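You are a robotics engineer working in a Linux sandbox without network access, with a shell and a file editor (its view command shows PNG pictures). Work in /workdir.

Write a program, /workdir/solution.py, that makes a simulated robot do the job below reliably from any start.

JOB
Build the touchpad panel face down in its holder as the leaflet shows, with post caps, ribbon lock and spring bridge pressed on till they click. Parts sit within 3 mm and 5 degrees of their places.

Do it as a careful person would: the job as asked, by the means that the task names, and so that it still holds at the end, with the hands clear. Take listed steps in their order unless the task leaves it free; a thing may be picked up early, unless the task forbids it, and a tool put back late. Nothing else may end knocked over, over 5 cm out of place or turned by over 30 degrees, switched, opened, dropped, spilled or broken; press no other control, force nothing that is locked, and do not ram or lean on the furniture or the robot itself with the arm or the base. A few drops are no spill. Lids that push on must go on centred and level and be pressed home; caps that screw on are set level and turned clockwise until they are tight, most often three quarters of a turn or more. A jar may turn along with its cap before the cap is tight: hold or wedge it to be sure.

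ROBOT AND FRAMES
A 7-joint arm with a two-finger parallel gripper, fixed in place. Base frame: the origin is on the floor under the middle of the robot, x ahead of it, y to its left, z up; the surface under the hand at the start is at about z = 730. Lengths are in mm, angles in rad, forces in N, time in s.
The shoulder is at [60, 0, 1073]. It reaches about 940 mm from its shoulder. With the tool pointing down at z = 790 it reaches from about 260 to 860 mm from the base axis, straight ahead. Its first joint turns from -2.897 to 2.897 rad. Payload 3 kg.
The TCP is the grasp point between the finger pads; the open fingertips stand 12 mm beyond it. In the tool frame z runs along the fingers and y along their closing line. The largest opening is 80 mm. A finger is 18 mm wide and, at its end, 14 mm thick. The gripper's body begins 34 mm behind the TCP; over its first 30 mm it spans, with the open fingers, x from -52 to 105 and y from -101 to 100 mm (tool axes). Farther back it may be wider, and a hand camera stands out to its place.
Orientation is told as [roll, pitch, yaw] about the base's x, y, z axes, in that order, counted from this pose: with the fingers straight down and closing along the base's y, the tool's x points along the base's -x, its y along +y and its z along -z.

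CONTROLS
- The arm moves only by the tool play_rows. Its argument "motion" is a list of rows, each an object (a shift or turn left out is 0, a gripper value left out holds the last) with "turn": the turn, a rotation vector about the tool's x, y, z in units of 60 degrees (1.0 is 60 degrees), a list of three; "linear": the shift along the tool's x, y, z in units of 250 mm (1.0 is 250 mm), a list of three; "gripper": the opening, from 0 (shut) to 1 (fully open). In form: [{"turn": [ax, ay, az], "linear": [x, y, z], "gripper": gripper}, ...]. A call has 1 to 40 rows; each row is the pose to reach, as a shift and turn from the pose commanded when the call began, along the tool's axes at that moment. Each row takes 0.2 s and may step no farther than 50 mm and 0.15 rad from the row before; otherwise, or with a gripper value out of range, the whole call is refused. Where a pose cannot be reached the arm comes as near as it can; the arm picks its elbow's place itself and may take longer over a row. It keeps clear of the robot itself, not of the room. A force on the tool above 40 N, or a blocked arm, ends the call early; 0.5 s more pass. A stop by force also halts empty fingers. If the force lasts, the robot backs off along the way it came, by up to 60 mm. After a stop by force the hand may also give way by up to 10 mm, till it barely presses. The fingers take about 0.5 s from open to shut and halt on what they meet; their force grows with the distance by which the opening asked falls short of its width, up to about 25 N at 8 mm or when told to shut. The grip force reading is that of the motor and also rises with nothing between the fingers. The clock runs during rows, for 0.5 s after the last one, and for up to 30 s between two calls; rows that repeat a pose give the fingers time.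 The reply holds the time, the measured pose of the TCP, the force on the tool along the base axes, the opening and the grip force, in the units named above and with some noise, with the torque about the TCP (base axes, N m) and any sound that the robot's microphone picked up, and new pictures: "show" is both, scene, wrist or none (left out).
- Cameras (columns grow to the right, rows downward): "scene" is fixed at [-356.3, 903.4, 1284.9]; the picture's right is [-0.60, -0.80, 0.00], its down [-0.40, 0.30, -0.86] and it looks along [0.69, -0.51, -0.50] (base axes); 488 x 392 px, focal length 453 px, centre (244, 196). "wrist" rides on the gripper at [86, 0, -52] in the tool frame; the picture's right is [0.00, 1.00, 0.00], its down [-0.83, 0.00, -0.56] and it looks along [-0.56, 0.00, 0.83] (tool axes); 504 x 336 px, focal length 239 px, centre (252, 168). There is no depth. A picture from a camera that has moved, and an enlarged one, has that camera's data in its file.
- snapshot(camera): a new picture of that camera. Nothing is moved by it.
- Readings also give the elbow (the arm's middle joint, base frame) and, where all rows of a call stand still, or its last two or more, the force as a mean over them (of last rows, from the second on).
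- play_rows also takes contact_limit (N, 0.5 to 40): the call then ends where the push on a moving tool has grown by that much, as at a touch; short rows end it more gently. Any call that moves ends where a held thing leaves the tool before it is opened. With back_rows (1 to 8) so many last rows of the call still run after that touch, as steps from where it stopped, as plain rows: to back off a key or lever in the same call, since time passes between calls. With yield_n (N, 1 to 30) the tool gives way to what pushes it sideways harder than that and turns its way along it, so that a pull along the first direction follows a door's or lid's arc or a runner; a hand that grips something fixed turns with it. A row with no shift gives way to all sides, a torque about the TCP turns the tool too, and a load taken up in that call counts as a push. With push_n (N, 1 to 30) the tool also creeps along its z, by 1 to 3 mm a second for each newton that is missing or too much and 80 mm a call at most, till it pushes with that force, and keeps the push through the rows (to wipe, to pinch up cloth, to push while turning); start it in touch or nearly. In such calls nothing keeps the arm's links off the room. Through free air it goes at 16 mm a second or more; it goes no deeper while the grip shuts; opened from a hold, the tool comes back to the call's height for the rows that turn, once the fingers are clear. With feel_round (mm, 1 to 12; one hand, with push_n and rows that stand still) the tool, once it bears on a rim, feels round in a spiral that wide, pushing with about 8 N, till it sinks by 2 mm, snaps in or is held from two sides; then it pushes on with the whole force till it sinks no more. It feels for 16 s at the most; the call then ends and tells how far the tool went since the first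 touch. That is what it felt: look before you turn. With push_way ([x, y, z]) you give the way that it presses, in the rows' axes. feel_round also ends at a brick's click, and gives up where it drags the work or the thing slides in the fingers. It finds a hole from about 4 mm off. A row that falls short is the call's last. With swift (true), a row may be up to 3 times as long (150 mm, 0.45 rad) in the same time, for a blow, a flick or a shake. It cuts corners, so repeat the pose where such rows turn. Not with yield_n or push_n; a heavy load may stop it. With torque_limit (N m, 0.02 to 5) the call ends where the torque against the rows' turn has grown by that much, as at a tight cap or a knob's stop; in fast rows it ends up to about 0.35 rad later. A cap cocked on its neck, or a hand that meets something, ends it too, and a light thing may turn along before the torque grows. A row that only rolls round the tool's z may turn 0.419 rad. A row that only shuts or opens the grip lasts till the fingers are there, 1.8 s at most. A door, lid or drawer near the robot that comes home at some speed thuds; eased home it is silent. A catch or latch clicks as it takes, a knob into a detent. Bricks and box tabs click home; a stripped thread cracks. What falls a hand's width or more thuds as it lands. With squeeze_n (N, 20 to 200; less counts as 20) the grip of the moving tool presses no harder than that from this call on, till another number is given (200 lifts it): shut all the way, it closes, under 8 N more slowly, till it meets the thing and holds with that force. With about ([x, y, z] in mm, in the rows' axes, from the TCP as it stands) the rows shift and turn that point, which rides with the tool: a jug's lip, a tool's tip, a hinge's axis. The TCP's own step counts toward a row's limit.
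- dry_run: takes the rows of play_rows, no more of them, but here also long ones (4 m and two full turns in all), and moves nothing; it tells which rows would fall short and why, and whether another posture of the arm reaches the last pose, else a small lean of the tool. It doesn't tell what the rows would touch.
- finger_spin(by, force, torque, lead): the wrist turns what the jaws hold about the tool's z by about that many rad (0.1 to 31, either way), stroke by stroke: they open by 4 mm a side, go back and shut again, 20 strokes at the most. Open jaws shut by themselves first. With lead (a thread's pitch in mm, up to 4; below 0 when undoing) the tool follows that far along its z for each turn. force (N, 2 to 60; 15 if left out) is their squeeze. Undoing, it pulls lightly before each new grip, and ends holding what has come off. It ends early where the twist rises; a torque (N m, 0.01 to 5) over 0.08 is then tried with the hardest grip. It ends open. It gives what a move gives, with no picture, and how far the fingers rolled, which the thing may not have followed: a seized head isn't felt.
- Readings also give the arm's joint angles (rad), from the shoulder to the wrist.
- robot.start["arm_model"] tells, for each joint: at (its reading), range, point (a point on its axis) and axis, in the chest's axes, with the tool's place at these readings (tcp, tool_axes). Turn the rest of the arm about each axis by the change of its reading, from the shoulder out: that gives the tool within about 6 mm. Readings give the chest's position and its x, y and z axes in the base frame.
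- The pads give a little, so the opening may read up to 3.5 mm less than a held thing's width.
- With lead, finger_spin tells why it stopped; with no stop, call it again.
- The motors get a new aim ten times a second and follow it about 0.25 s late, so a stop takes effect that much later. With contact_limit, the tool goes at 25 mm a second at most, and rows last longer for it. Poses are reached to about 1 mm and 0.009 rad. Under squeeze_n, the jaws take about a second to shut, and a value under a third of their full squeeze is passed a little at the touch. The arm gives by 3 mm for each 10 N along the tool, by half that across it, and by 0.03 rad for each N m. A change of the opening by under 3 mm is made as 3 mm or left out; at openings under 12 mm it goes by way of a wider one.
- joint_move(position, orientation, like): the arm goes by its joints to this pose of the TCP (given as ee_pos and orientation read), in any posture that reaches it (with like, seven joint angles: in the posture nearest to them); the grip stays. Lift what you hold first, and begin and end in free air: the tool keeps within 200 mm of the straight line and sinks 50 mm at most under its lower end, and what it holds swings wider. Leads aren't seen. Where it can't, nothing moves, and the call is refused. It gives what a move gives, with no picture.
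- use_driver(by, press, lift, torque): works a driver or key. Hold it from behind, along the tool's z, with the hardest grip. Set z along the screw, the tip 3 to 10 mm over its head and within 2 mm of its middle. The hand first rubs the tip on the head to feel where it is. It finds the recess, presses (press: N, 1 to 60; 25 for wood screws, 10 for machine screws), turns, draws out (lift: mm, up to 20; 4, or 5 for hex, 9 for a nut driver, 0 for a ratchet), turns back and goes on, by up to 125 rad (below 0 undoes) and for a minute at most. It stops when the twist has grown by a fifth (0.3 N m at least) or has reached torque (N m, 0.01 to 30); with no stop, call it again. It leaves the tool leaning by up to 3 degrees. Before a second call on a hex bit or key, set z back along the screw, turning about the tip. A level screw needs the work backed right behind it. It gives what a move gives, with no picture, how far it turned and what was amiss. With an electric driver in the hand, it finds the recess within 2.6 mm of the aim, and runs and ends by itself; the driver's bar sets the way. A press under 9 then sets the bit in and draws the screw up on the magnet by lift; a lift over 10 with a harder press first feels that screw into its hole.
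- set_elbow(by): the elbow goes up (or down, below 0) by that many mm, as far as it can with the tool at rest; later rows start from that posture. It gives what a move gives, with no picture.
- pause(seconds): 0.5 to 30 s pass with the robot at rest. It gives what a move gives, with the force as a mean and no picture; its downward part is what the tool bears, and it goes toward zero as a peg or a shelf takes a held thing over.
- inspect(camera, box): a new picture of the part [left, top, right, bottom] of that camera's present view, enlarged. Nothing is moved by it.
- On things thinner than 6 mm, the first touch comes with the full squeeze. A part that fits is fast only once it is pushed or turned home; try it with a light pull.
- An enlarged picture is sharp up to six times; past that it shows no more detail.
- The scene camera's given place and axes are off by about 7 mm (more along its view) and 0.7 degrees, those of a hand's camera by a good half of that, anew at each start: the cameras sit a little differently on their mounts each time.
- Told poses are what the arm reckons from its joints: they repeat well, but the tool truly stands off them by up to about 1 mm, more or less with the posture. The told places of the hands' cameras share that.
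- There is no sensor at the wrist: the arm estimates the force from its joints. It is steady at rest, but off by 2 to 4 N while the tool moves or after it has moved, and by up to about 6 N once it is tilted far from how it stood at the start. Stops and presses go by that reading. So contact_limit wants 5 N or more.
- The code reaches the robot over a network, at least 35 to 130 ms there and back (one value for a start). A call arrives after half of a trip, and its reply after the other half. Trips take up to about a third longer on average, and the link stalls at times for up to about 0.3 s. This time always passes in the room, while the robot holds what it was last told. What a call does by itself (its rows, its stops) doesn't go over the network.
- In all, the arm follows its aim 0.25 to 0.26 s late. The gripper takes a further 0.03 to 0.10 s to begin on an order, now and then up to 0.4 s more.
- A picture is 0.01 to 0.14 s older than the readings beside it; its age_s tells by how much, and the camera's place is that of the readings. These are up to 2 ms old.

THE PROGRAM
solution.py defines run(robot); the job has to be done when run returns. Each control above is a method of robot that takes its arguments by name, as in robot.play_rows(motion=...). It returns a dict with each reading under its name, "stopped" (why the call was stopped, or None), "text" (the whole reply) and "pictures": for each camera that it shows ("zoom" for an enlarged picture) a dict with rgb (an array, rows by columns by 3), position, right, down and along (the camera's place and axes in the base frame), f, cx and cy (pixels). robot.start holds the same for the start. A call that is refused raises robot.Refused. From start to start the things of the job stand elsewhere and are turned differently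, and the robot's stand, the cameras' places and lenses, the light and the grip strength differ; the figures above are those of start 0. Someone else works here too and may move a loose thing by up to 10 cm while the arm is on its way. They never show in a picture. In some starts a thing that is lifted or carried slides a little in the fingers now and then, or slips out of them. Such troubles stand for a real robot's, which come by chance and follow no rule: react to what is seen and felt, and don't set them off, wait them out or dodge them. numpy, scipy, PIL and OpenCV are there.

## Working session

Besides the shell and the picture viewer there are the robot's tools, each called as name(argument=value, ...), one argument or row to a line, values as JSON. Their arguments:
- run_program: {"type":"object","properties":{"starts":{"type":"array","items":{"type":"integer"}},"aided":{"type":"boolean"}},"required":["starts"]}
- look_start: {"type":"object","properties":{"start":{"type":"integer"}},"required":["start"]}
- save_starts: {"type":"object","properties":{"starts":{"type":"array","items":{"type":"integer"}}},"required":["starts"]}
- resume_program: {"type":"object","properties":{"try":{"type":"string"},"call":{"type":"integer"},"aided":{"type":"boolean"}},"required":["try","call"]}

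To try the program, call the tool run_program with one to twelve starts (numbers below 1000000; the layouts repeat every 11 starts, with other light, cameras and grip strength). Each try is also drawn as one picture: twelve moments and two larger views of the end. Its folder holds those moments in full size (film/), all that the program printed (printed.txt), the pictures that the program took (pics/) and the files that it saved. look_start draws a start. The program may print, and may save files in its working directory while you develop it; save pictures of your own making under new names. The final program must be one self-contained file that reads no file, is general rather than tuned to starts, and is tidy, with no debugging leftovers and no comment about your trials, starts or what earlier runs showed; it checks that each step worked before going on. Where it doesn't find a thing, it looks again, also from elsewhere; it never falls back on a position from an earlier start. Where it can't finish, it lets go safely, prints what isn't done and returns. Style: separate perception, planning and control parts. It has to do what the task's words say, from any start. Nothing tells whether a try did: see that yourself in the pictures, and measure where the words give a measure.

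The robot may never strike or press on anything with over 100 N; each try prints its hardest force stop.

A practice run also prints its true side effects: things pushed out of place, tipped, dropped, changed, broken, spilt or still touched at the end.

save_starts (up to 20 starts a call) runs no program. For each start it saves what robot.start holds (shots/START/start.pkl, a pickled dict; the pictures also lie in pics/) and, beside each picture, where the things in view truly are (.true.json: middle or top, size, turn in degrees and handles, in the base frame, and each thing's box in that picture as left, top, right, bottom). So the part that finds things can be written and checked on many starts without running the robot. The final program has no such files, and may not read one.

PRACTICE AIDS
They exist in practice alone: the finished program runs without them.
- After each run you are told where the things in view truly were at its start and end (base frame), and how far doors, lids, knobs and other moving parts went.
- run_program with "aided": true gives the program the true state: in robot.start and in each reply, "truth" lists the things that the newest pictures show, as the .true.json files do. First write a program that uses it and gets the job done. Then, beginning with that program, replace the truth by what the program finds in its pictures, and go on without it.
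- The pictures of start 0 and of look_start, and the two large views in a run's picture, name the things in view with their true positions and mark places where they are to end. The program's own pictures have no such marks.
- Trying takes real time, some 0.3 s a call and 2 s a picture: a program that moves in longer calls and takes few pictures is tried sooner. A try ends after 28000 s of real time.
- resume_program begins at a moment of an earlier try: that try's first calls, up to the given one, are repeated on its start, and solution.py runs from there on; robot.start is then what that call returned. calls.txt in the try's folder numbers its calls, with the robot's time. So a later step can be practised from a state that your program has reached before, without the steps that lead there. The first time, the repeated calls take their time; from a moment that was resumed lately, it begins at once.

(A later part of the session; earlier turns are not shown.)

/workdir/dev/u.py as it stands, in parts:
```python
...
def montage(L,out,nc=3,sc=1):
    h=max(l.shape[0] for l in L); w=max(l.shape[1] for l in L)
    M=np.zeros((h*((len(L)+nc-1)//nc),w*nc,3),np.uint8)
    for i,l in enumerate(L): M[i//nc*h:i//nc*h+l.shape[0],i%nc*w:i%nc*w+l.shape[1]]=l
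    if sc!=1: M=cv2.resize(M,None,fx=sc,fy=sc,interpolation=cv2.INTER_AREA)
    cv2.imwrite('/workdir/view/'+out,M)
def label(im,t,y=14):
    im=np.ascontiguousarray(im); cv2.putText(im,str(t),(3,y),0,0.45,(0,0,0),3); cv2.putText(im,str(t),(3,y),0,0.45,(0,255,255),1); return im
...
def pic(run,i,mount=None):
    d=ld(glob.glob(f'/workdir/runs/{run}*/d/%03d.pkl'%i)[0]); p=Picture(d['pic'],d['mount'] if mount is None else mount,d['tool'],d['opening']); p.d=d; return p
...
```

run_program(
  starts=[118,116,91,94,122,123,124,125,126,127,128],
  aided=true,
)

```text
start 118: the program ran to its end; ended at 2000 s after 1058 calls; force stops 1, the hardest at 40 N; side effects: none; picture: runs/032_start118/film.png
truly, at the start (base frame, mm): display lens middle [462.0, 498.0, 737.0], turned 158.0 degrees; touchpad middle [648.0, -140.0, 745.0], turned 161.0 degrees; backing plate middle [663.0, 397.0, 736.0], turned -170.0 degrees; circuit board middle [483.0, 345.0, 742.0], turned -86.0 degrees; grey spacer middle [455.0, -117.0, 738.0], turned -112.0 degrees; grey spacer middle [476.0, -177.0, 738.0], turned -133.0 degrees; grey spacer middle [439.0, 113.0, 738.0], turned 57.0 degrees; grey spacer middle [482.0, -6.0, 738.0], turned 120.0 degrees; door button middle [543.0, -130.0, 742.0], turned 170.0 degrees; button spring middle [777.0, 45.0, 738.0], turned -52.0 degrees; post cap middle [525.0, 15.0, 736.0], turned 66.0 degrees; post cap middle [483.0, -211.0, 736.0], turned 89.0 degrees; post cap middle [545.0, 101.0, 736.0], turned -120.0 degrees; post cap middle [776.0, 133.0, 736.0], turned -79.0 degrees; ribbon lock middle [508.0, 152.0, 737.0], turned 172.0 degrees; spring bridge middle [638.0, -268.0, 743.0], turned -71.0 degrees
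truly, at the end (base frame, mm): display lens middle [655.0, 207.0, 743.0], turned 90.0 degrees; backing plate middle [654.0, 147.0, 750.0], turned -90.0 degrees; circuit board middle [655.0, 147.0, 773.0], turned -90.0 degrees; grey spacer middle [611.0, 62.0, 753.0], turned -100.0 degrees; grey spacer middle [697.0, 232.0, 753.0], turned 132.0 degrees; grey spacer middle [612.0, 232.0, 753.0], turned -107.0 degrees; door button middle [654.0, 11.0, 748.0], turned -90.0 degrees; button spring middle [687.0, 42.0, 747.0], turned 24.0 degrees; post cap middle [611.0, 62.0, 770.0], turned 72.0 degrees; post cap middle [697.0, 62.0, 770.0], turned 7.0 degrees; post cap middle [698.0, 232.0, 770.0], turned -113.0 degrees; post cap middle [612.0, 232.0, 770.0], turned -95.0 degrees; ribbon lock middle [655.0, 85.0, 770.0], turned 90.0 degrees; spring bridge middle [638.0, -268.0, 743.0], turned -71.0 degrees; panel frame middle [654.0, 111.0, 753.0], turned -90.0 degrees; leaflet middle [913.0, 162.0, 863.0], turned -86.0 degrees
Trouble: the grey spacer slipped out of the fingers.
Trouble: the grey spacer slipped out of the fingers.
Trouble: the post cap slipped out of the fingers.
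Trouble: the post cap slipped out of the fingers.
Trouble: the ribbon lock slipped out of the fingers.
Trouble: the door button slipped out of the fingers.
Trouble: the button spring slipped out of the fingers.
Trouble: the button spring could not be gripped.
Trouble: the button spring could not be gripped.
Trouble: the button spring could not be gripped.
Trouble: the button spring could not be gripped.
Trouble: the button spring could not be gripped.
Trouble: the button spring could not be gripped.
Trouble: the button spring could not be gripped.
Stopped: the button spring could not be fitted. Not fitted: button spring, spring bridge.

start 116: the program ran to its end; ended at 973 s after 625 calls; force stops 0; side effects: none; picture: runs/032_start116/film.png
truly, at the start (base frame, mm): display lens middle [333.0, 573.0, 737.0], turned -5.0 degrees; touchpad middle [641.0, 178.0, 745.0], turned -132.0 degrees; backing plate middle [238.0, 684.0, 736.0], turned 69.0 degrees; circuit board middle [80.0, 473.0, 742.0], turned 125.0 degrees; grey spacer middle [406.0, 532.0, 738.0], turned -61.0 degrees; grey spacer middle [182.0, 349.0, 738.0], turned -89.0 degrees; grey spacer middle [280.0, 228.0, 738.0], turned 75.0 degrees; grey spacer middle [324.0, 248.0, 738.0], turned 26.0 degrees; door button middle [528.0, 197.0, 742.0], turned 128.0 degrees; post cap middle [502.0, -23.0, 736.0], turned 32.0 degrees; post cap middle [555.0, -12.0, 736.0], turned -20.0 degrees; post cap middle [320.0, 311.0, 736.0], turned -157.0 degrees; post cap middle [482.0, 36.0, 736.0], turned 27.0 degrees; ribbon lock middle [822.0, 294.0, 737.0], turned 123.0 degrees; spring bridge middle [731.0, 0.0, 743.0], turned 92.0 degrees; panel frame middle [420.0, 363.0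, 753.0], turned -45.0 degrees
truly, at the end (base frame, mm): display lens middle [353.0, 432.0, 743.0], turned -45.0 degrees; backing plate middle [395.0, 389.0, 750.0], turned -45.0 degrees; circuit board middle [395.0, 390.0, 773.0], turned -45.0 degrees; grey spacer middle [305.0, 419.0, 753.0], turned 25.0 degrees; grey spacer middle [366.0, 480.0, 753.0], turned -114.0 degrees; grey spacer middle [425.0, 299.0, 753.0], turned 23.0 degrees; door button middle [491.0, 293.0, 748.0], turned 135.0 degrees; post cap middle [425.0, 298.0, 770.0], turned 117.0 degrees; post cap middle [486.0, 359.0, 770.0], turned 70.0 degrees; post cap middle [305.0, 419.0, 770.0], turned -169.0 degrees; post cap middle [366.0, 479.0, 770.0], turned 71.0 degrees; ribbon lock middle [439.0, 346.0, 770.0], turned 135.0 degrees; spring bridge middle [491.0, 293.0, 765.0], turned 135.0 degrees; panel frame middle [421.0, 363.0, 753.0], turned -45.0 degrees; leaflet middle [664.0, 498.0, 863.0], turned -40.0 degrees
Trouble: the display lens slipped out of the fingers.
Trouble: the grey spacer slipped out of the fingers.
Trouble: the post cap slipped out of the fingers.
Trouble: the post cap could not be gripped.
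Trouble: the post cap slipped out of the fingers.
Trouble: the post cap slipped out of the fingers.
Trouble: the spring bridge slipped out of the fingers.
The touchpad panel is built.

start 91: the program ran to its end; ended at 1532 s after 983 calls; force stops 0; side effects: none; picture: runs/032_start91/film.png
truly, at the start (base frame, mm): display lens middle [35.0, 533.0, 737.0], turned 175.0 degrees; touchpad middle [618.0, 279.0, 745.0], turned -52.0 degrees; backing plate middle [259.0, 791.0, 736.0], turned 61.0 degrees; circuit board middle [179.0, 594.0, 742.0], turned 130.0 degrees; grey spacer middle [325.0, 297.0, 738.0], turned -162.0 degrees; grey spacer middle [357.0, 732.0, 738.0], turned 72.0 degrees; grey spacer middle [309.0, 391.0, 738.0], turned -51.0 degrees; grey spacer middle [347.0, 327.0, 738.0], turned 116.0 degrees; door button middle [695.0, 104.0, 742.0], turned -131.0 degrees; button spring middle [729.0, 217.0, 738.0], turned 92.0 degrees; post cap middle [521.0, 484.0, 736.0], turned 104.0 degrees; post cap middle [445.0, 138.0, 736.0], turned 138.0 degrees; post cap middle [455.0, 573.0, 736.0], turned -37.0 degrees; post cap middle [449.0, 243.0, 736.0], turned -129.0 degrees; ribbon lock middle [262.0, 316.0, 737.0], turned 126.0 degrees; spring bridge middle [555.0, 222.0, 743.0], turned 46.0 degrees
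truly, at the end (base frame, mm): backing plate middle [394.0, 460.0, 750.0], turned -45.0 degrees; circuit board middle [394.0, 461.0, 773.0], turned -45.0 degrees; grey spacer middle [424.0, 370.0, 753.0], turned 104.0 degrees; grey spacer middle [304.0, 490.0, 753.0], turned -67.0 degrees; door button middle [490.0, 364.0, 748.0], turned -45.0 degrees; post cap middle [303.0, 489.0, 770.0], turned -124.0 degrees; post cap middle [484.0, 430.0, 770.0], turned 167.0 degrees; post cap middle [364.0, 550.0, 770.0], turned 22.0 degrees; post cap middle [424.0, 369.0, 770.0], turned 31.0 degrees; ribbon lock middle [438.0, 417.0, 770.0], turned 135.0 degrees; spring bridge middle [490.0, 365.0, 765.0], turned 135.0 degrees; panel frame middle [419.0, 434.0, 753.0], turned -45.0 degrees; leaflet middle [633.0, 619.0, 863.0], turned -48.0 degrees
Trouble: the grey spacer slipped out of the fingers.
Trouble: the grey spacer slipped out of the fingers.
Trouble: the grey spacer slipped out of the fingers.
Trouble: the grey spacer slipped out of the fingers.
Trouble: the post cap slipped out of the fingers.
Trouble: the post cap slipped out of the fingers.
Trouble: the post cap slipped out of the fingers.
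Trouble: the fallen post cap could not be stood up.
Trouble: the door button slipped out of the fingers.
Trouble: the button spring slipped out of the fingers.
Trouble: the spring bridge slipped out of the fingers.
The touchpad panel is built.

start 94: the program ran to its end; ended at 1785 s after 1062 calls; force stops 0; side effects: none; picture: runs/032_start94/film.png
truly, at the start (base frame, mm): display lens middle [333.0, 573.0, 737.0], turned -5.0 degrees; touchpad middle [641.0, 178.0, 745.0], turned -132.0 degrees; backing plate middle [238.0, 684.0, 736.0], turned 69.0 degrees; circuit board middle [80.0, 473.0, 742.0], turned 125.0 degrees; grey spacer middle [406.0, 532.0, 738.0], turned -61.0 degrees; grey spacer middle [182.0, 349.0, 738.0], turned -89.0 degrees; grey spacer middle [280.0, 228.0, 738.0], turned 75.0 degrees; grey spacer middle [324.0, 248.0, 738.0], turned 26.0 degrees; door button middle [528.0, 197.0, 742.0], turned 128.0 degrees; post cap middle [502.0, -23.0, 736.0], turned 32.0 degrees; post cap middle [555.0, -12.0, 736.0], turned -20.0 degrees; post cap middle [320.0, 311.0, 736.0], turned -157.0 degrees; post cap middle [482.0, 36.0, 736.0], turned 27.0 degrees; ribbon lock middle [822.0, 294.0, 737.0], turned 123.0 degrees; spring bridge middle [731.0, 0.0, 743.0], turned 92.0 degrees; blue plug middle [-14.0, 640.0, 736.0], turned -45.0 degrees
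truly, at the end (base frame, mm): display lens middle [352.0, 431.0, 743.0], turned -45.0 degrees; backing plate middle [394.0, 389.0, 750.0], turned -45.0 degrees; circuit board middle [395.0, 389.0, 773.0], turned -45.0 degrees; door button middle [489.0, 293.0, 748.0], turned 135.0 degrees; post cap middle [424.0, 298.0, 770.0], turned 119.0 degrees; post cap middle [484.0, 359.0, 770.0], turned -19.0 degrees; post cap middle [303.0, 418.0, 770.0], turned -169.0 degrees; ribbon lock middle [438.0, 345.0, 770.0], turned 136.0 degrees; spring bridge middle [489.0, 293.0, 765.0], turned 135.0 degrees; panel frame middle [419.0, 363.0, 753.0], turned -45.0 degrees; leaflet middle [664.0, 498.0, 863.0], turned -40.0 degrees
Trouble: the grey spacer slipped out of the fingers.
Trouble: the grey spacer slipped out of the fingers.
Trouble: the circuit board slipped out of the fingers.
Trouble: the post cap slipped out of the fingers.
Trouble: the post cap slipped out of the fingers.
Trouble: the post cap slipped out of the fingers.
Trouble: the fallen post cap could not be stood up.
Trouble: the spring bridge slipped out of the fingers.
The touchpad panel is built.

start 122: the program ran to its end; ended at 1137 s after 662 calls; force stops 0; side effects: none; picture: runs/032_start122/film.png
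truly, at the start (base frame, mm): display lens middle [214.0, 591.0, 737.0], turned 73.0 degrees; touchpad middle [709.0, 273.0, 745.0], turned 166.0 degrees; backing plate middle [301.0, 727.0, 736.0], turned 83.0 degrees; circuit board middle [249.0, 387.0, 742.0], turned -60.0 degrees; grey spacer middle [424.0, 122.0, 738.0], turned 34.0 degrees; grey spacer middle [286.0, 510.0, 738.0], turned -55.0 degrees; grey spacer middle [600.0, 474.0, 738.0], turned 86.0 degrees; grey spacer middle [457.0, 194.0, 738.0], turned -81.0 degrees; door button middle [832.0, 178.0, 742.0], turned 145.0 degrees; post cap middle [363.0, 259.0, 736.0], turned 156.0 degrees; post cap middle [634.0, -60.0, 736.0], turned -157.0 degrees; post cap middle [444.0, 252.0, 736.0], turned 24.0 degrees; post cap middle [556.0, 418.0, 736.0], turned 138.0 degrees; ribbon lock middle [689.0, 22.0, 737.0], turned -45.0 degrees; spring bridge middle [608.0, 163.0, 743.0], turned 93.0 degrees; blue plug middle [56.0, 640.0, 736.0], turned -45.0 degrees
truly, at the end (base frame, mm): 
Trouble: the grey spacer slipped out of the fingers.
Trouble: the grey spacer slipped out of the fingers.
Trouble: the door button slipped out of the fingers.
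Trouble: the spring bridge slipped out of the fingers.
Trouble: the spring bridge could not be gripped.
Trouble: the spring bridge could not be gripped.
Trouble: the spring bridge could not be gripped.
Trouble: the spring bridge could not be gripped.
Trouble: the spring bridge could not be gripped.
Trouble: the spring bridge could not be gripped.
Trouble: the spring bridge could not be gripped.
Stopped: the spring bridge could not be fitted. Not fitted: spring bridge.

start 123: the program ran to its end; ended at 1456 s after 885 calls; force stops 0; side effects: none; picture: runs/032_start123/film.png
truly, at the start (base frame, mm): display lens middle [550.0, 605.0, 737.0], turned -160.0 degrees; touchpad middle [739.0, -159.0, 745.0], turned 172.0 degrees; backing plate middle [691.0, 537.0, 736.0], turned -175.0 degrees; circuit board middle [477.0, 422.0, 742.0], turned 107.0 degrees; grey spacer middle [460.0, 551.0, 738.0], turned -138.0 degrees; grey spacer middle [469.0, 42.0, 738.0], turned 122.0 degrees; grey spacer middle [460.0, -85.0, 738.0], turned -66.0 degrees; grey spacer middle [630.0, 410.0, 738.0], turned 153.0 degrees; door button middle [666.0, -33.0, 742.0], turned -68.0 degrees; button spring middle [409.0, -216.0, 738.0], turned -32.0 degrees; post cap middle [537.0, -87.0, 736.0], turned 42.0 degrees; post cap middle [571.0, -117.0, 736.0], turned -95.0 degrees; post cap middle [601.0, -217.0, 736.0], turned -52.0 degrees; post cap middle [484.0, -16.0, 736.0], turned -154.0 degrees; ribbon lock middle [611.0, -103.0, 737.0], turned -179.0 degrees; spring bridge middle [387.0, -85.0, 743.0], turned 8.0 degrees
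truly, at the end (base frame, mm): display lens middle [603.0, 256.0, 743.0], turned 90.0 degrees; backing plate middle [604.0, 196.0, 750.0], turned -90.0 degrees; circuit board middle [604.0, 197.0, 773.0], turned -90.0 degrees; grey spacer middle [561.0, 111.0, 753.0], turned 34.0 degrees; grey spacer middle [561.0, 281.0, 753.0], turned -60.0 degrees; door button middle [604.0, 61.0, 748.0], turned -90.0 degrees; post cap middle [646.0, 281.0, 770.0], turned 59.0 degrees; post cap middle [561.0, 111.0, 770.0], turned -137.0 degrees; post cap middle [647.0, 111.0, 770.0], turned 149.0 degrees; post cap middle [560.0, 281.0, 770.0], turned 97.0 degrees; ribbon lock middle [604.0, 135.0, 770.0], turned -90.0 degrees; spring bridge middle [605.0, 61.0, 765.0], turned 90.0 degrees; panel frame middle [604.0, 160.0, 753.0], turned -90.0 degrees; leaflet middle [888.0, 160.0, 863.0], turned -90.0 degrees
Trouble: the backing plate slipped out of the fingers.
Trouble: the grey spacer slipped out of the fingers.
Trouble: the grey spacer slipped out of the fingers.
Trouble: the post cap slipped out of the fingers.
Trouble: the post cap slipped out of the fingers.
Trouble: the post cap slipped out of the fingers.
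Trouble: the post cap slipped out of the fingers.
Trouble: the door button slipped out of the fingers.
Trouble: the button spring slipped out of the fingers.
Trouble: the spring bridge slipped out of the fingers.
The touchpad panel is built.

start 124: the program ran to its end; ended at 1886 s after 985 calls; force stops 1, the hardest at 49 N; side effects: none; picture: runs/032_start124/film.png
truly, at the start (base frame, mm): display lens middle [35.0, 533.0, 737.0], turned 175.0 degrees; touchpad middle [618.0, 279.0, 745.0], turned -52.0 degrees; backing plate middle [259.0, 791.0, 736.0], turned 61.0 degrees; circuit board middle [179.0, 594.0, 742.0], turned 130.0 degrees; grey spacer middle [325.0, 297.0, 738.0], turned -162.0 degrees; grey spacer middle [357.0, 732.0, 738.0], turned 72.0 degrees; grey spacer middle [309.0, 391.0, 738.0], turned -51.0 degrees; grey spacer middle [347.0, 327.0, 738.0], turned 116.0 degrees; door button middle [695.0, 104.0, 742.0], turned -131.0 degrees; post cap middle [521.0, 484.0, 736.0], turned 104.0 degrees; post cap middle [455.0, 573.0, 736.0], turned -37.0 degrees; post cap middle [449.0, 243.0, 736.0], turned -129.0 degrees; ribbon lock middle [262.0, 316.0, 737.0], turned 126.0 degrees; spring bridge middle [555.0, 222.0, 743.0], turned 46.0 degrees; blue plug middle [-14.0, 711.0, 736.0], turned -45.0 degrees
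truly, at the end (base frame, mm): display lens middle [353.0, 502.0, 743.0], turned 135.0 degrees; backing plate middle [395.0, 460.0, 750.0], turned -45.0 degrees; circuit board middle [396.0, 460.0, 773.0], turned -45.0 degrees; grey spacer middle [426.0, 370.0, 753.0], turned -75.0 degrees; grey spacer middle [366.0, 551.0, 753.0], turned 17.0 degrees; grey spacer middle [305.0, 490.0, 753.0], turned 110.0 degrees; door button middle [491.0, 364.0, 748.0], turned -45.0 degrees; button spring middle [490.0, 364.0, 759.0], turned 47.0 degrees; post cap middle [366.0, 550.0, 770.0], turned 106.0 degrees; post cap middle [486.0, 430.0, 770.0], turned -150.0 degrees; post cap middle [305.0, 489.0, 770.0], turned -7.0 degrees; post cap middle [425.0, 369.0, 770.0], turned -114.0 degrees; ribbon lock middle [440.0, 416.0, 770.0], turned 135.0 degrees; spring bridge middle [541.0, 291.0, 743.0], turned -58.0 degrees; panel frame middle [421.0, 434.0, 753.0], turned -45.0 degrees; leaflet middle [633.0, 619.0, 863.0], turned -48.0 degrees
Trouble: the touchpad slipped out of the fingers.
Trouble: the display lens slipped out of the fingers.
Trouble: the grey spacer could not be gripped.
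Trouble: the grey spacer slipped out of the fingers.
Trouble: the grey spacer slipped out of the fingers.
Trouble: the post cap slipped out of the fingers.
Trouble: the button spring slipped out of the fingers.
Trouble: the spring bridge slipped out of the fingers.
Trouble: the spring bridge could not be gripped.
Trouble: the spring bridge could not be gripped.
Trouble: the spring bridge could not be gripped.
Trouble: the spring bridge could not be gripped.
Trouble: the spring bridge could not be gripped.
Trouble: the spring bridge could not be gripped.
Trouble: the spring bridge could not be gripped.
Stopped: the spring bridge could not be fitted. Not fitted: spring bridge.

start 125: the program ran to its end; ended at 1828 s after 1059 calls; force stops 0; side effects: none; picture: runs/032_start125/film.png
truly, at the start (base frame, mm): display lens middle [82.0, 639.0, 737.0], turned -140.0 degrees; touchpad middle [790.0, 368.0, 745.0], turned 46.0 degrees; backing plate middle [322.0, 819.0, 736.0], turned 70.0 degrees; circuit board middle [257.0, 525.0, 742.0], turned -121.0 degrees; grey spacer middle [664.0, 499.0, 738.0], turned -90.0 degrees; grey spacer middle [411.0, 695.0, 738.0], turned 91.0 degrees; grey spacer middle [402.0, 436.0, 738.0], turned 145.0 degrees; grey spacer middle [422.0, 379.0, 738.0], turned 175.0 degrees; door button middle [549.0, 209.0, 742.0], turned -142.0 degrees; button spring middle [664.0, 350.0, 738.0], turned -117.0 degrees; post cap middle [675.0, 261.0, 736.0], turned -158.0 degrees; post cap middle [600.0, 245.0, 736.0], turned -114.0 degrees; post cap middle [515.0, 637.0, 736.0], turned -47.0 degrees; post cap middle [769.0, 450.0, 736.0], turned 112.0 degrees; ribbon lock middle [442.0, 255.0, 737.0], turned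 -150.0 degrees; spring bridge middle [769.0, 217.0, 743.0], turned 25.0 degrees
truly, at the end (base frame, mm): display lens middle [458.0, 537.0, 743.0], turned 135.0 degrees; backing plate middle [501.0, 495.0, 750.0], turned -45.0 degrees; circuit board middle [502.0, 494.0, 773.0], turned -45.0 degrees; grey spacer middle [592.0, 465.0, 753.0], turned -89.0 degrees; grey spacer middle [532.0, 404.0, 753.0], turned 74.0 degrees; grey spacer middle [411.0, 524.0, 753.0], turned -33.0 degrees; grey spacer middle [471.0, 585.0, 753.0], turned 180.0 degrees; door button middle [597.0, 400.0, 748.0], turned -45.0 degrees; button spring middle [596.0, 400.0, 759.0], turned -149.0 degrees; post cap middle [531.0, 404.0, 770.0], turned 169.0 degrees; post cap middle [471.0, 585.0, 770.0], turned 93.0 degrees; post cap middle [410.0, 524.0, 770.0], turned -30.0 degrees; post cap middle [592.0, 465.0, 770.0], turned 158.0 degrees; ribbon lock middle [546.0, 451.0, 770.0], turned 134.0 degrees; spring bridge middle [597.0, 399.0, 765.0], turned 135.0 degrees; panel frame middle [527.0, 469.0, 753.0], turned -45.0 degrees
Trouble: the display lens is not where it was.
Trouble: the display lens slipped out of the fingers.
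Trouble: the grey spacer slipped out of the fingers.
Trouble: the grey spacer slipped out of the fingers.
Trouble: the post cap slipped out of the fingers.
Trouble: the post cap could not be gripped.
Trouble: the post cap slipped out of the fingers.
Trouble: the door button slipped out of the fingers.
Trouble: the button spring slipped out of the fingers.
The touchpad panel is built.

start 126: the program ran to its end; ended at 1304 s after 852 calls; force stops 1, the hardest at 40 N; side effects: none; picture: runs/032_start126/film.png
truly, at the start (base frame, mm): display lens middle [389.0, 677.0, 737.0], turned -50.0 degrees; touchpad middle [689.0, 320.0, 745.0], turned -25.0 degrees; backing plate middle [305.0, 829.0, 736.0], turned 90.0 degrees; circuit board middle [202.0, 552.0, 742.0], turned -28.0 degrees; grey spacer middle [360.0, 420.0, 738.0], turned 22.0 degrees; grey spacer middle [401.0, 372.0, 738.0], turned 110.0 degrees; grey spacer middle [623.0, 258.0, 738.0], turned -140.0 degrees; grey spacer middle [497.0, 306.0, 738.0], turned 125.0 degrees; door button middle [824.0, 219.0, 742.0], turned 114.0 degrees; button spring middle [671.0, 145.0, 738.0], turned 97.0 degrees; post cap middle [553.0, 308.0, 736.0], turned -105.0 degrees; post cap middle [437.0, 422.0, 736.0], turned 27.0 degrees; post cap middle [510.0, 616.0, 736.0], turned -39.0 degrees; post cap middle [326.0, 388.0, 736.0], turned -11.0 degrees; ribbon lock middle [605.0, 541.0, 737.0], turned -156.0 degrees; spring bridge middle [547.0, 223.0, 743.0], turned -124.0 degrees
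truly, at the end (base frame, mm): display lens middle [424.0, 573.0, 743.0], turned -45.0 degrees; backing plate middle [466.0, 531.0, 750.0], turned -45.0 degrees; circuit board middle [466.0, 531.0, 773.0], turned -45.0 degrees; grey spacer middle [376.0, 560.0, 753.0], turned 97.0 degrees; grey spacer middle [437.0, 621.0, 753.0], turned -142.0 degrees; grey spacer middle [557.0, 501.0, 753.0], turned -109.0 degrees; grey spacer middle [496.0, 440.0, 753.0], turned 140.0 degrees; door button middle [562.0, 436.0, 748.0], turned 135.0 degrees; button spring middle [561.0, 436.0, 759.0], turned 126.0 degrees; post cap middle [496.0, 440.0, 770.0], turned -120.0 degrees; post cap middle [376.0, 560.0, 770.0], turned -56.0 degrees; post cap middle [557.0, 501.0, 770.0], turned -2.0 degrees; post cap middle [437.0, 621.0, 770.0], turned -63.0 degrees; ribbon lock middle [510.0, 487.0, 770.0], turned 135.0 degrees; spring bridge middle [562.0, 435.0, 765.0], turned -44.0 degrees; panel frame middle [492.0, 505.0, 753.0], turned -45.0 degrees
Trouble: the display lens slipped out of the fingers.
Trouble: the backing plate slipped out of the fingers.
Trouble: the grey spacer slipped out of the fingers.
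Trouble: the grey spacer slipped out of the fingers.
Trouble: the grey spacer slipped out of the fingers.
Trouble: the post cap slipped out of the fingers.
Trouble: the post cap slipped out of the fingers.
Trouble: the post cap slipped out of the fingers.
Trouble: the door button slipped out of the fingers.
The touchpad panel is built.

start 127: the program ran to its end; ended at 1101 s after 702 calls; force stops 0; side effects: none; picture: runs/032_start127/film.png
truly, at the start (base frame, mm): display lens middle [333.0, 573.0, 737.0], turned -5.0 degrees; touchpad middle [641.0, 178.0, 745.0], turned -132.0 degrees; backing plate middle [238.0, 684.0, 736.0], turned 69.0 degrees; circuit board middle [80.0, 473.0, 742.0], turned 125.0 degrees; grey spacer middle [406.0, 532.0, 738.0], turned -61.0 degrees; grey spacer middle [182.0, 349.0, 738.0], turned -89.0 degrees; grey spacer middle [280.0, 228.0, 738.0], turned 75.0 degrees; grey spacer middle [324.0, 248.0, 738.0], turned 26.0 degrees; door button middle [528.0, 197.0, 742.0], turned 128.0 degrees; button spring middle [778.0, 58.0, 738.0], turned 172.0 degrees; post cap middle [502.0, -23.0, 736.0], turned 32.0 degrees; post cap middle [555.0, -12.0, 736.0], turned -20.0 degrees; post cap middle [320.0, 311.0, 736.0], turned -157.0 degrees; post cap middle [482.0, 36.0, 736.0], turned 27.0 degrees; ribbon lock middle [822.0, 294.0, 737.0], turned 123.0 degrees; spring bridge middle [731.0, 0.0, 743.0], turned 92.0 degrees
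truly, at the end (base frame, mm): display lens middle [352.0, 432.0, 743.0], turned -45.0 degrees; backing plate middle [394.0, 391.0, 750.0], turned -45.0 degrees; circuit board middle [395.0, 390.0, 773.0], turned -45.0 degrees; grey spacer middle [304.0, 419.0, 753.0], turned 19.0 degrees; grey spacer middle [365.0, 481.0, 753.0], turned -116.0 degrees; grey spacer middle [424.0, 299.0, 753.0], turned 19.0 degrees; door button middle [490.0, 294.0, 748.0], turned 135.0 degrees; post cap middle [424.0, 299.0, 770.0], turned 77.0 degrees; post cap middle [485.0, 360.0, 770.0], turned 24.0 degrees; post cap middle [304.0, 420.0, 770.0], turned -158.0 degrees; post cap middle [365.0, 480.0, 770.0], turned 110.0 degrees; ribbon lock middle [439.0, 346.0, 770.0], turned 135.0 degrees; spring bridge middle [490.0, 294.0, 765.0], turned 135.0 degrees; panel frame middle [420.0, 364.0, 753.0], turned -45.0 degrees; leaflet middle [664.0, 498.0, 863.0], turned -40.0 degrees
Trouble: the display lens slipped out of the fingers.
Trouble: the grey spacer slipped out of the fingers.
Trouble: the grey spacer slipped out of the fingers.
Trouble: the circuit board slipped out of the fingers.
Trouble: the post cap slipped out of the fingers.
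Trouble: the door button slipped out of the fingers.
Trouble: the door button slipped out of the fingers.
Trouble: the spring bridge slipped out of the fingers.
The touchpad panel is built.

start 128: the program ran to its end; ended at 1463 s after 916 calls; force stops 0; side effects: none; picture: runs/032_start128/film.png
truly, at the start (base frame, mm): display lens middle [116.0, 657.0, 737.0], turned 57.0 degrees; touchpad middle [650.0, 213.0, 745.0], turned -144.0 degrees; backing plate middle [318.0, 804.0, 736.0], turned -17.0 degrees; circuit board middle [233.0, 570.0, 742.0], turned 53.0 degrees; grey spacer middle [117.0, 585.0, 738.0], turned -66.0 degrees; grey spacer middle [581.0, 643.0, 738.0], turned 50.0 degrees; grey spacer middle [436.0, 398.0, 738.0], turned -152.0 degrees; grey spacer middle [504.0, 649.0, 738.0], turned 9.0 degrees; door button middle [594.0, 309.0, 742.0], turned 124.0 degrees; button spring middle [286.0, 478.0, 738.0], turned 100.0 degrees; post cap middle [390.0, 370.0, 736.0], turned -137.0 degrees; post cap middle [639.0, 531.0, 736.0], turned 67.0 degrees; ribbon lock middle [378.0, 321.0, 737.0], turned 8.0 degrees; spring bridge middle [752.0, 91.0, 743.0], turned -158.0 degrees; blue plug middle [56.0, 782.0, 736.0], turned -45.0 degrees; blue plug middle [25.0, 813.0, 736.0], turned -45.0 degrees
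truly, at the end (base frame, mm): display lens middle [423.0, 573.0, 743.0], turned -45.0 degrees; backing plate middle [465.0, 531.0, 750.0], turned -45.0 degrees; circuit board middle [465.0, 532.0, 773.0], turned -45.0 degrees; grey spacer middle [495.0, 441.0, 753.0], turned -124.0 degrees; grey spacer middle [556.0, 502.0, 753.0], turned 53.0 degrees; grey spacer middle [436.0, 622.0, 753.0], turned 67.0 degrees; grey spacer middle [375.0, 561.0, 753.0], turned 83.0 degrees; door button middle [561.0, 436.0, 748.0], turned 135.0 degrees; button spring middle [562.0, 436.0, 759.0], turned 85.0 degrees; post cap middle [375.0, 561.0, 770.0], turned -137.0 degrees; post cap middle [436.0, 622.0, 770.0], turned 68.0 degrees; post cap middle [495.0, 441.0, 770.0], turned -38.0 degrees; post cap middle [556.0, 502.0, 770.0], turned 93.0 degrees; ribbon lock middle [509.0, 488.0, 770.0], turned -45.0 degrees; spring bridge middle [561.0, 436.0, 765.0], turned -45.0 degrees; panel frame middle [491.0, 506.0, 753.0], turned -45.0 degrees
Trouble: the touchpad slipped out of the fingers.
Trouble: the backing plate slipped out of the fingers.
Trouble: the grey spacer slipped out of the fingers.
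Trouble: the grey spacer slipped out of the fingers.
Trouble: the grey spacer slipped out of the fingers.
Trouble: the circuit board slipped out of the fingers.
Trouble: the post cap slipped out of the fingers.
Trouble: the post cap slipped out of the fingers.
Trouble: the post cap slipped out of the fingers.
Trouble: the ribbon lock slipped out of the fingers.
The touchpad panel is built.
```

```bash
cd /workdir; for s in 122 124; do echo == $s; grep -v ^swing runs/032_start$s/log.txt | sed -n '/INJECT spring bridge/,$p' | cut -c1-170 | head -52; done
```

```text
== 122
INJECT spring bridge 0.71 80
DROPPED spring bridge None [106.91   -3.989  86.821]
FAIL the spring bridge slipped out of the fingers
  pic 96 spring bridge placed
placed [-0.0 0.0 4.5|0.000 0.000 -0.000] 0.32 124 1.0 0.09 0 T?
  pic 97 close
  pic 98 close
placed [1.7 -2.3 0.7|-0.001 0.003 -0.000] 0.38 313 1.0 0.08 0 T?
  pic 99 comb
combed [([102.0, -71.0, 13.0], 0.0, 0.62), ([145.0, 7.0, 13.0], 0.0, 0.52)]
  pic 100 close
  pic 101 close
identified [ 98. -73.  11.] 0.01 0.5 (0.63, 304, 0.81, 0.95, 3.0) T?
  pic 102 close
  pic 103 close
identified [146.   4.  13.] 0.0 0.33 (0.52, 270, 0.55, 0.93, 3.2) T?
  pic 104 comb
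combed [([86.0, -67.0, 13.0], 0.0, 0.56), ([195.0, -11.0, 7.0], 0.0, 0.38)]
  pic 105 close
  pic 106 close
identified [195. -17.  11.] 1.1 0.32 (0.48, 348, 0.73, 0.85, 0.5) T?
  pic 107 comb
combed [([151.0, 22.0, 13.0], 0.0, 0.61)]
  pic 108 close
  pic 109 close
identified [147.   6.  13.] 0.0 0.31 (0.47, 274, 0.56, 0.94, 3.1) T?
  pic 110 comb
  pic 111 comb
combed [([-79.0, -74.0, 14.0], 0.4, 0.58), ([48.0, -79.0, 13.0], 0.0, 0.46)]
  pic 112 close
  pic 113 close
identified [-82. -69.  11.] 1.56 0.58 (0.67, 273, 0.89, 1.0, 2.5) T?
recover ([0.0, 0.0, 0.0, 0.0, 0.0, 0.0, 12.0], 1.2) False
soft 0.0 [ 0.   0.2 -0.1] 
take 817.5 [-0.1 -0.3 -0.4|0.000 0.003 -0.001] 0.0 19.2 None
FAIL the spring bridge could not be gripped
  pic 114 comb
  pic 115 comb
  pic 116 comb
combed [([-16.0, -73.0, 23.0], 0.36, 0.57), ([-80.0, -72.0, 13.0], 0.0, 0.55)]
  pic 117 close
  pic 118 close
identified [ -3. -78.  27.] 0.42 0.61 (0.83, 294, 0.89, 0.85, 0.8) T?
recover ([3.14, 0.2, 0.0, 0.0, 0.0, 0.0, 12.0], 1.6) False
soft 0.0 [-0.2 -0.2  0.2] 
take 862.6 [0.1 0.2 -0.4|0.002 0.005 0.002] 0.0 18.7 None
FAIL the spring bridge could not be gripped
  pic 119 comb
combed [([1.0, -77.0, 25.0], 0.47, 0.57), ([-80.0, -69.0, 11.0], 1.57, 0.57), ([93.0, -81.0, 28.0], 0.46, 0.49)]
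  pic 120 close
  pic 121 close
identified [-24. -78.  27.] 0.41 0.6 (0.8, 294, 0.9, 0.85, 1.2) T?
== 124
INJECT spring bridge 0.86 189
DROPPED spring bridge None [48.508 18.246 86.15 ]
FAIL the spring bridge slipped out of the fingers
  pic 130 comb
  pic 131 comb
  pic 132 comb
  pic 133 comb
  pic 134 comb
  pic 135 comb
  pic 136 comb
  pic 137 comb
  pic 138 comb
combed [([31.0, -68.0, 16.0], 0.15, 0.52), ([144.0, 11.0, 13.0], 0.0, 0.49), ([-76.0, -65.0, 11.0], 1.57, 0.48), ([90.0, -70.0, 13.0], 0.0, 0.38), ([-31.0, 4.0, 56.0], 1.
  pic 139 close
  pic 140 close
identified [ 27. -74.  13.] 0.0 0.54 (0.64, 299, 0.84, 1.0, 1.8) T(153.9 -71.5 -5.4 yaw 77 tilt 180)
recover None True
drag [0.7 -0.2 2.6|-0.007 0.002 -0.002] [ 14. -14.   0.]
dragged [2.6 0.4 17.2|-0.010 0.002 -0.005] [-3.8  1.3  6.2] None
  pic 141 comb
combed [([90.0, -75.0, 18.0], 0.42, 0.61), ([-16.0, -71.0, 11.0], 1.57, 0.42)]
  pic 142 close
  pic 143 close
identified [ 74. -72.  12.] 0.43 0.53 (0.71, 290, 0.91, 0.85, 2.5) T(119.8 -39.8 -4.9 yaw 77 tilt 180)
recover ([3.14, 0.0, 0.0, 0.0, 0.0, 0.0, 12.0], 1.6) False
soft 0.0 [ 0.  -0.1 -0.1] 
take 1125.5 [0.2 0.2 -0.3|0.001 -0.003 0.004] 0.0 27.9 None
FAIL the spring bridge could not be gripped
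  pic 144 comb
combed [([77.0, -76.0, 19.0], 0.42, 0.56), ([11.0, -69.0, 11.0], 1.57, 0.37)]
  pic 145 close
  pic 146 close
identified [ 85. -72.  12.] 0.43 0.54 (0.77, 293, 0.91, 0.8, 3.1) T(111.6 -31.8 -4.5 yaw 76 tilt 180)
recover ([0.0, 0.0, -12.0, 0.0, 0.0, 0.0, 12.0], 1.9) False
soft 0.0 [ 0.  -0.1  0. ] 
take 1166.8 [-0.1 0.2 -0.6|0.001 -0.002 -0.001] 0.0 17.4 None
FAIL the spring bridge could not be gripped
  pic 147 comb
combed [([80.0, -76.0, 19.0], 0.43, 0.57), ([-9.0, -71.0, 11.0], 1.57, 0.44)]
  pic 148 close
  pic 149 close
identified [ 77. -72.  12.] 0.43 0.53 (0.72, 287, 0.91, 0.84, 2.7) T(117.8 -37.9 -4.8 yaw 77 tilt 180)
recover ([0.0, 0.0, -3.0, 0.0, 0.0, 0.0, 12.0], 1.4) False
soft 0.0 [0.  0.  0.2] 
take 1204.2 [0.4 0.2 -0.0|0.005 -0.004 -0.006] 0.0 0.0 None
FAIL the spring bridge could not be gripped
  pic 150 comb
  pic 151 comb
  pic 152 comb
combed [([103.0, -75.0, 19.0], 0.43, 0.59), ([24.0, -73.0, 15.0], 0.44, 0.52)]
  pic 153 close
  pic 154 close
```

```bash
cd /workdir; for s in 118; do echo == $s; grep -v -E "^swing" runs/032_start$s/log.txt | sed -n '/INJECT button spring/,$p' | cut -c1-170 | grep -v -E "comb$" | head -90; done; grep -h FORCESTOP runs/032*/log.txt | cut -c1-260
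```

```text
== 118
INJECT button spring 0.81 92
DROPPED button spring None [102.023 -11.684  77.598]
FAIL the button spring slipped out of the fingers
  pic 131 button spring placed
placed [0.0 -0.0 0.0|0.000 0.000 0.000] 0.05 96 1.0 0.52 0 T(46.3 18.1 -9.1 yaw 0 tilt 55)
  pic 132 close
  pic 133 close
placed [0.0 -0.0 0.0|0.000 0.000 0.000] 0.11 175 1.0 0.45 0 T(46.3 18.1 -9.1 yaw 0 tilt 55)
combed [([147.0, 62.0, 6.0], 1.57, 0.56), ([84.0, 44.0, 11.0], 0.0, 0.55), ([60.0, 52.0, 10.0], 1.57, 0.36)]
  pic 135 close
  pic 136 close
identified [148.  63.   7.] 1.57 0.26 (0.37, 147, 0.65, 1.0, 1.6) T(-17.1 67.5 7.2 yaw -160 tilt 55)
  pic 137 close
  pic 138 close
identified [84. 49.  9.] 1.58 0.51 (0.61, 143, 0.95, 1.0, 1.4) T(-2.4 3.2 5.3 yaw 97 tilt 55)
  pic 139 close
  pic 140 close
identified [59. 53. 16.] 1.54 0.22 (0.51, 76, 0.56, 0.74, 3.8) T(-6.5 -21.5 -1.8 yaw 151 tilt 55)
combed [([-2.0, -0.0, 36.0], 1.57, 0.57), ([-2.0, -10.0, 36.0], 1.57, 0.52), ([77.0, 48.0, 12.0], 0.0, 0.51), ([141.0, -70.0, 6.0], 1.57, 0.48), ([93.0, 41.0, 10.0], 1.57
  pic 150 close
  pic 151 close
identified [ 1. -6. 35.] 1.39 0.21 (0.4, 160, 0.49, 0.85, 0.7) T(52.1 -79.6 -21.0 yaw -65 tilt 55)
  pic 152 close
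  pic 153 close
identified [-3. -8. 35.] 1.82 0.2 (0.46, 158, 0.36, 0.84, 2.6) T(54.0 -83.6 -21.0 yaw -160 tilt 55)
combed [([124.0, 69.0, 6.0], 1.57, 0.67), ([84.0, 48.0, 12.0], 0.0, 0.55), ([60.0, -42.0, 12.0], 0.0, 0.41)]
  pic 157 close
  pic 158 close
identified [130.  63.  12.] 1.57 0.15 (0.26, 94, 0.56, 1.0, 0.4) T(-17.1 48.9 1.6 yaw -72 tilt 55)
  pic 159 close
  pic 160 close
identified [ 66. -51.  10.] 1.57 0.2 (0.31, 139, 0.6, 1.0, 1.5) T(97.7 -15.0 4.0 yaw 114 tilt 55)
combed [([145.0, -32.0, 13.0], 1.52, 0.6), ([84.0, 40.0, 12.0], 0.0, 0.54), ([129.0, 51.0, 10.0], 1.57, 0.48), ([-134.0, -73.0, 6.0], 1.47, 0.48), ([-143.0, -258.0, 0.0],
  pic 169 close
  pic 170 close
identified [148. -42.   6.] 1.57 0.19 (0.28, 140, 0.66, 1.0, 2.5) T(88.3 67.1 7.6 yaw 13 tilt 55)
  pic 171 close
  pic 172 close
identified [129.  52.  10.] 1.57 0.21 (0.4, 124, 0.45, 0.93, 1.9) T(-5.4 47.9 4.0 yaw 22 tilt 55)
combed [([-144.0, 57.0, 12.0], 1.57, 0.59), ([-146.0, -70.0, 6.0], 1.57, 0.46), ([-478.0, -256.0, 0.0], 1.18, 0.44), ([-446.0, -255.0, 0.0], 1.85, 0.37), ([-295.0, -257.0
  pic 181 close
  pic 182 close
identified [-146.   55.    6.] 1.57 0.25 (0.44, 101, 0.61, 0.93, 3.2) T(-8.7 -227.0 7.7 yaw 17 tilt 55)
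  pic 183 close
  pic 184 close
identified [-141.  -69.    6.] 1.57 0.28 (0.38, 156, 0.86, 0.92, 3.3) T(115.8 -221.4 7.6 yaw -71 tilt 55)
  pic 185 close
  pic 186 close
identified [-470. -258.    0.] 1.57 0.2 (0.36, 176, 0.42, 1.0, 0.0) T(304.9 -550.7 13.6 yaw -69 tilt 55)
combed [([389.0, -67.0, 20.0], 1.57, 0.52), ([361.0, 11.0, 20.0], 1.56, 0.49), ([172.0, -264.0, 0.0], 1.49, 0.47), ([158.0, -264.0, 0.0], 1.65, 0.42), ([364.0, -8.0, 27.0
  pic 196 close
  pic 197 close
identified [390. -61.  20.] 1.57 0.38 (0.44, 183, 0.93, 1.0, 0.0) T(107.6 309.4 -6.4 yaw -179 tilt 55)
  pic 198 close
  pic 199 close
identified [364.  18.  20.] 1.57 0.17 (0.21, 124, 0.91, 1.0, 0.0) T(28.0 283.2 -6.4 yaw 2 tilt 55)
  pic 200 close
  pic 201 close
identified [ 176. -269.    2.] 1.73 0.24 (0.35, 175, 0.85, 0.85, 0.0) T(315.1 94.9 12.4 yaw 110 tilt 55)
combed [([84.0, 44.0, 12.0], 0.0, 0.59), ([40.0, 64.0, 9.0], 1.28, 0.53), ([59.0, 62.0, 12.0], 1.57, 0.39), ([60.0, 42.0, 12.0], 0.0, 0.34), ([128.0, 48.0, 10.0], 1.57, 0
  pic 205 close
  pic 206 close
identified [39. 62.  7.] 1.08 0.19 (0.9, 88, 0.44, 0.4, 2.3) T(-15.2 -41.5 6.5 yaw -69 tilt 55)
  pic 207 close
  pic 208 close
identified [57. 63. 12.] 1.57 0.12 (0.25, 73, 0.4, 1.0, 0.8) T(-16.6 -23.9 1.6 yaw -81 tilt 55)
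combed []
combed [([367.0, 23.0, 21.0], 1.54, 0.53), ([147.0, 64.0, 6.0], 1.57, 0.39), ([371.0, 10.0, 20.0], 1.61, 0.25)]
  pic 224 close
  pic 225 close
identified [364.  19.  20.] 1.49 0.26 (0.37, 191, 0.92, 0.85, 0.5) T(27.2 283.3 -6.5 yaw -179 tilt 55)
  pic 226 close
  pic 227 close
identified [148.  63.   7.] 1.57 0.3 (0.44, 147, 0.65, 1.0, 1.7) T(-17.1 67.4 7.1 yaw -159 tilt 55)
  pic 228 close
  pic 229 close
identified [365.  18.  21.] 1.65 0.29 (0.41, 152, 0.91, 0.85, 0.1) T(28.5 283.7 -7.1 yaw 1 tilt 55)
recover ([4.71, 0.0, 24.0, 0.18, 0.0, 0.0, 12.0], 5.2) False
FORCESTOP 1345.9 stops so far: 1, the hardest at 40 N ['install', 'recover', 'take', 'shut', 'play'] stopped in row 1: the force on the tool passed its limit at 40 N (the
soft 32.2 [-1.3 -0.4  3. ] stopped in row 1: the force on the tool passed its limit at 40 N (the readings are from after the stop); the commanded pose is now the measured
take 1346.9 [-0.0 0.3 -0.8|0.005 -0.002 0.002] 0.0 28.4 None
FAIL the button spring could not be gripped
combed [([62.0, 48.0, 10.0], 1.3, 0.58)]
  pic 231 close
  pic 232 close
identified [67. 44. 10.] 1.57 0.6 (0.81, 113, 0.82, 1.0, 0.2) T(-0.2 0.2 0.7 yaw -91 tilt 90)
recover ([6.15, -0.1, 18.0, 0.18, 0.25, 0.0, 12.0], 5.3) False
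soft 0.0 [-1.2 -4.   7. ] 
take 1408.8 [0.3 -0.4 0.4|0.001 0.000 -0.001] 0.0 29.5 None
FAIL the button spring could not be gripped
FORCESTOP 1345.9 stops so far: 1, the hardest at 40 N ['install', 'recover', 'take', 'shut', 'play'] stopped in row 1: the force on the tool passed its limit at 40 N (the readings a [-0.9  1.8  3.2]
FORCESTOP 1377.1 stops so far: 1, the hardest at 49 N ['install', 'recover', 'take', 'grip', 'play'] stopped in row 1: the force on the tool passed its limit at 49 N (the readings a [ 0.8 -0.9  2.3]
FORCESTOP 311.9 stops so far: 1, the hardest at 40 N ['install', 'recover', 'set_down', 'move', 'play'] stopped in row 12: the force on the tool passed its limit at 40 N (the readings  [-0.1  0.3  0.2]
```

```bash
cd /workdir/dev; python3 - <<'EOF'
from u import *
L=[]
for r,i in (('032_start122',96),('032_start122',97),('032_start122',99),('032_start124',139),('032_start124',141),('032_start118',137),('032_start118',231),('032_start118',232)):
    p=pic(r,i); L.append(cv2.resize(label(p.rgb[:,:,::-1],f'{r} {i}'),(504,336)))
n=len(glob.glob('/workdir/runs/032_start122/d/*.pkl')); L.append(label(pic('032_start122',n-1).rgb[:,:,::-1],'122 end'))
montage(L,'a.png',3)
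EOF
ls /workdir/runs/032_start122/film; grep -h "T(" /workdir/runs/032_start122/log.txt | tail -4; tail -5 /workdir/runs/032_start122/log.txt
```

```text
00_0s.png
01_39s.png
02_86s.png
03_125s.png
04_180s.png
05_249s.png
06_388s.png
07_544s.png
08_716s.png
09_844s.png
10_992s.png
11_1137s.png
held [0.2 0.3 0.1|-0.000 0.009 -0.000] 0.83 71 T(0.2 0.8 -0.3 yaw 0 tilt 0)
held [-0.1 -0.0 0.1|-0.003 -0.020 0.000] 0.74 70 T(0.2 0.4 -0.8 yaw 0 tilt 0)
placed [-0.9 0.8 -0.6|-0.000 -0.000 -0.000] 0.84 96 1.0 0.96 0 T(-1.0 -0.1 0.3 yaw 0 tilt 0)
examined spring bridge [0.3 1.6 0.0|0.000 0.000 -0.001] True T(-0.4 0.7 0.3 yaw 0 tilt 0)
soft 0.0 [ 0.1 -0.1 -0.1] 
take 1129.6 [-0.0 -0.3 -0.3|-0.000 -0.009 0.003] 0.0 25.5 None
FAIL the spring bridge could not be gripped
  pic 146 end
END 1136.4
```

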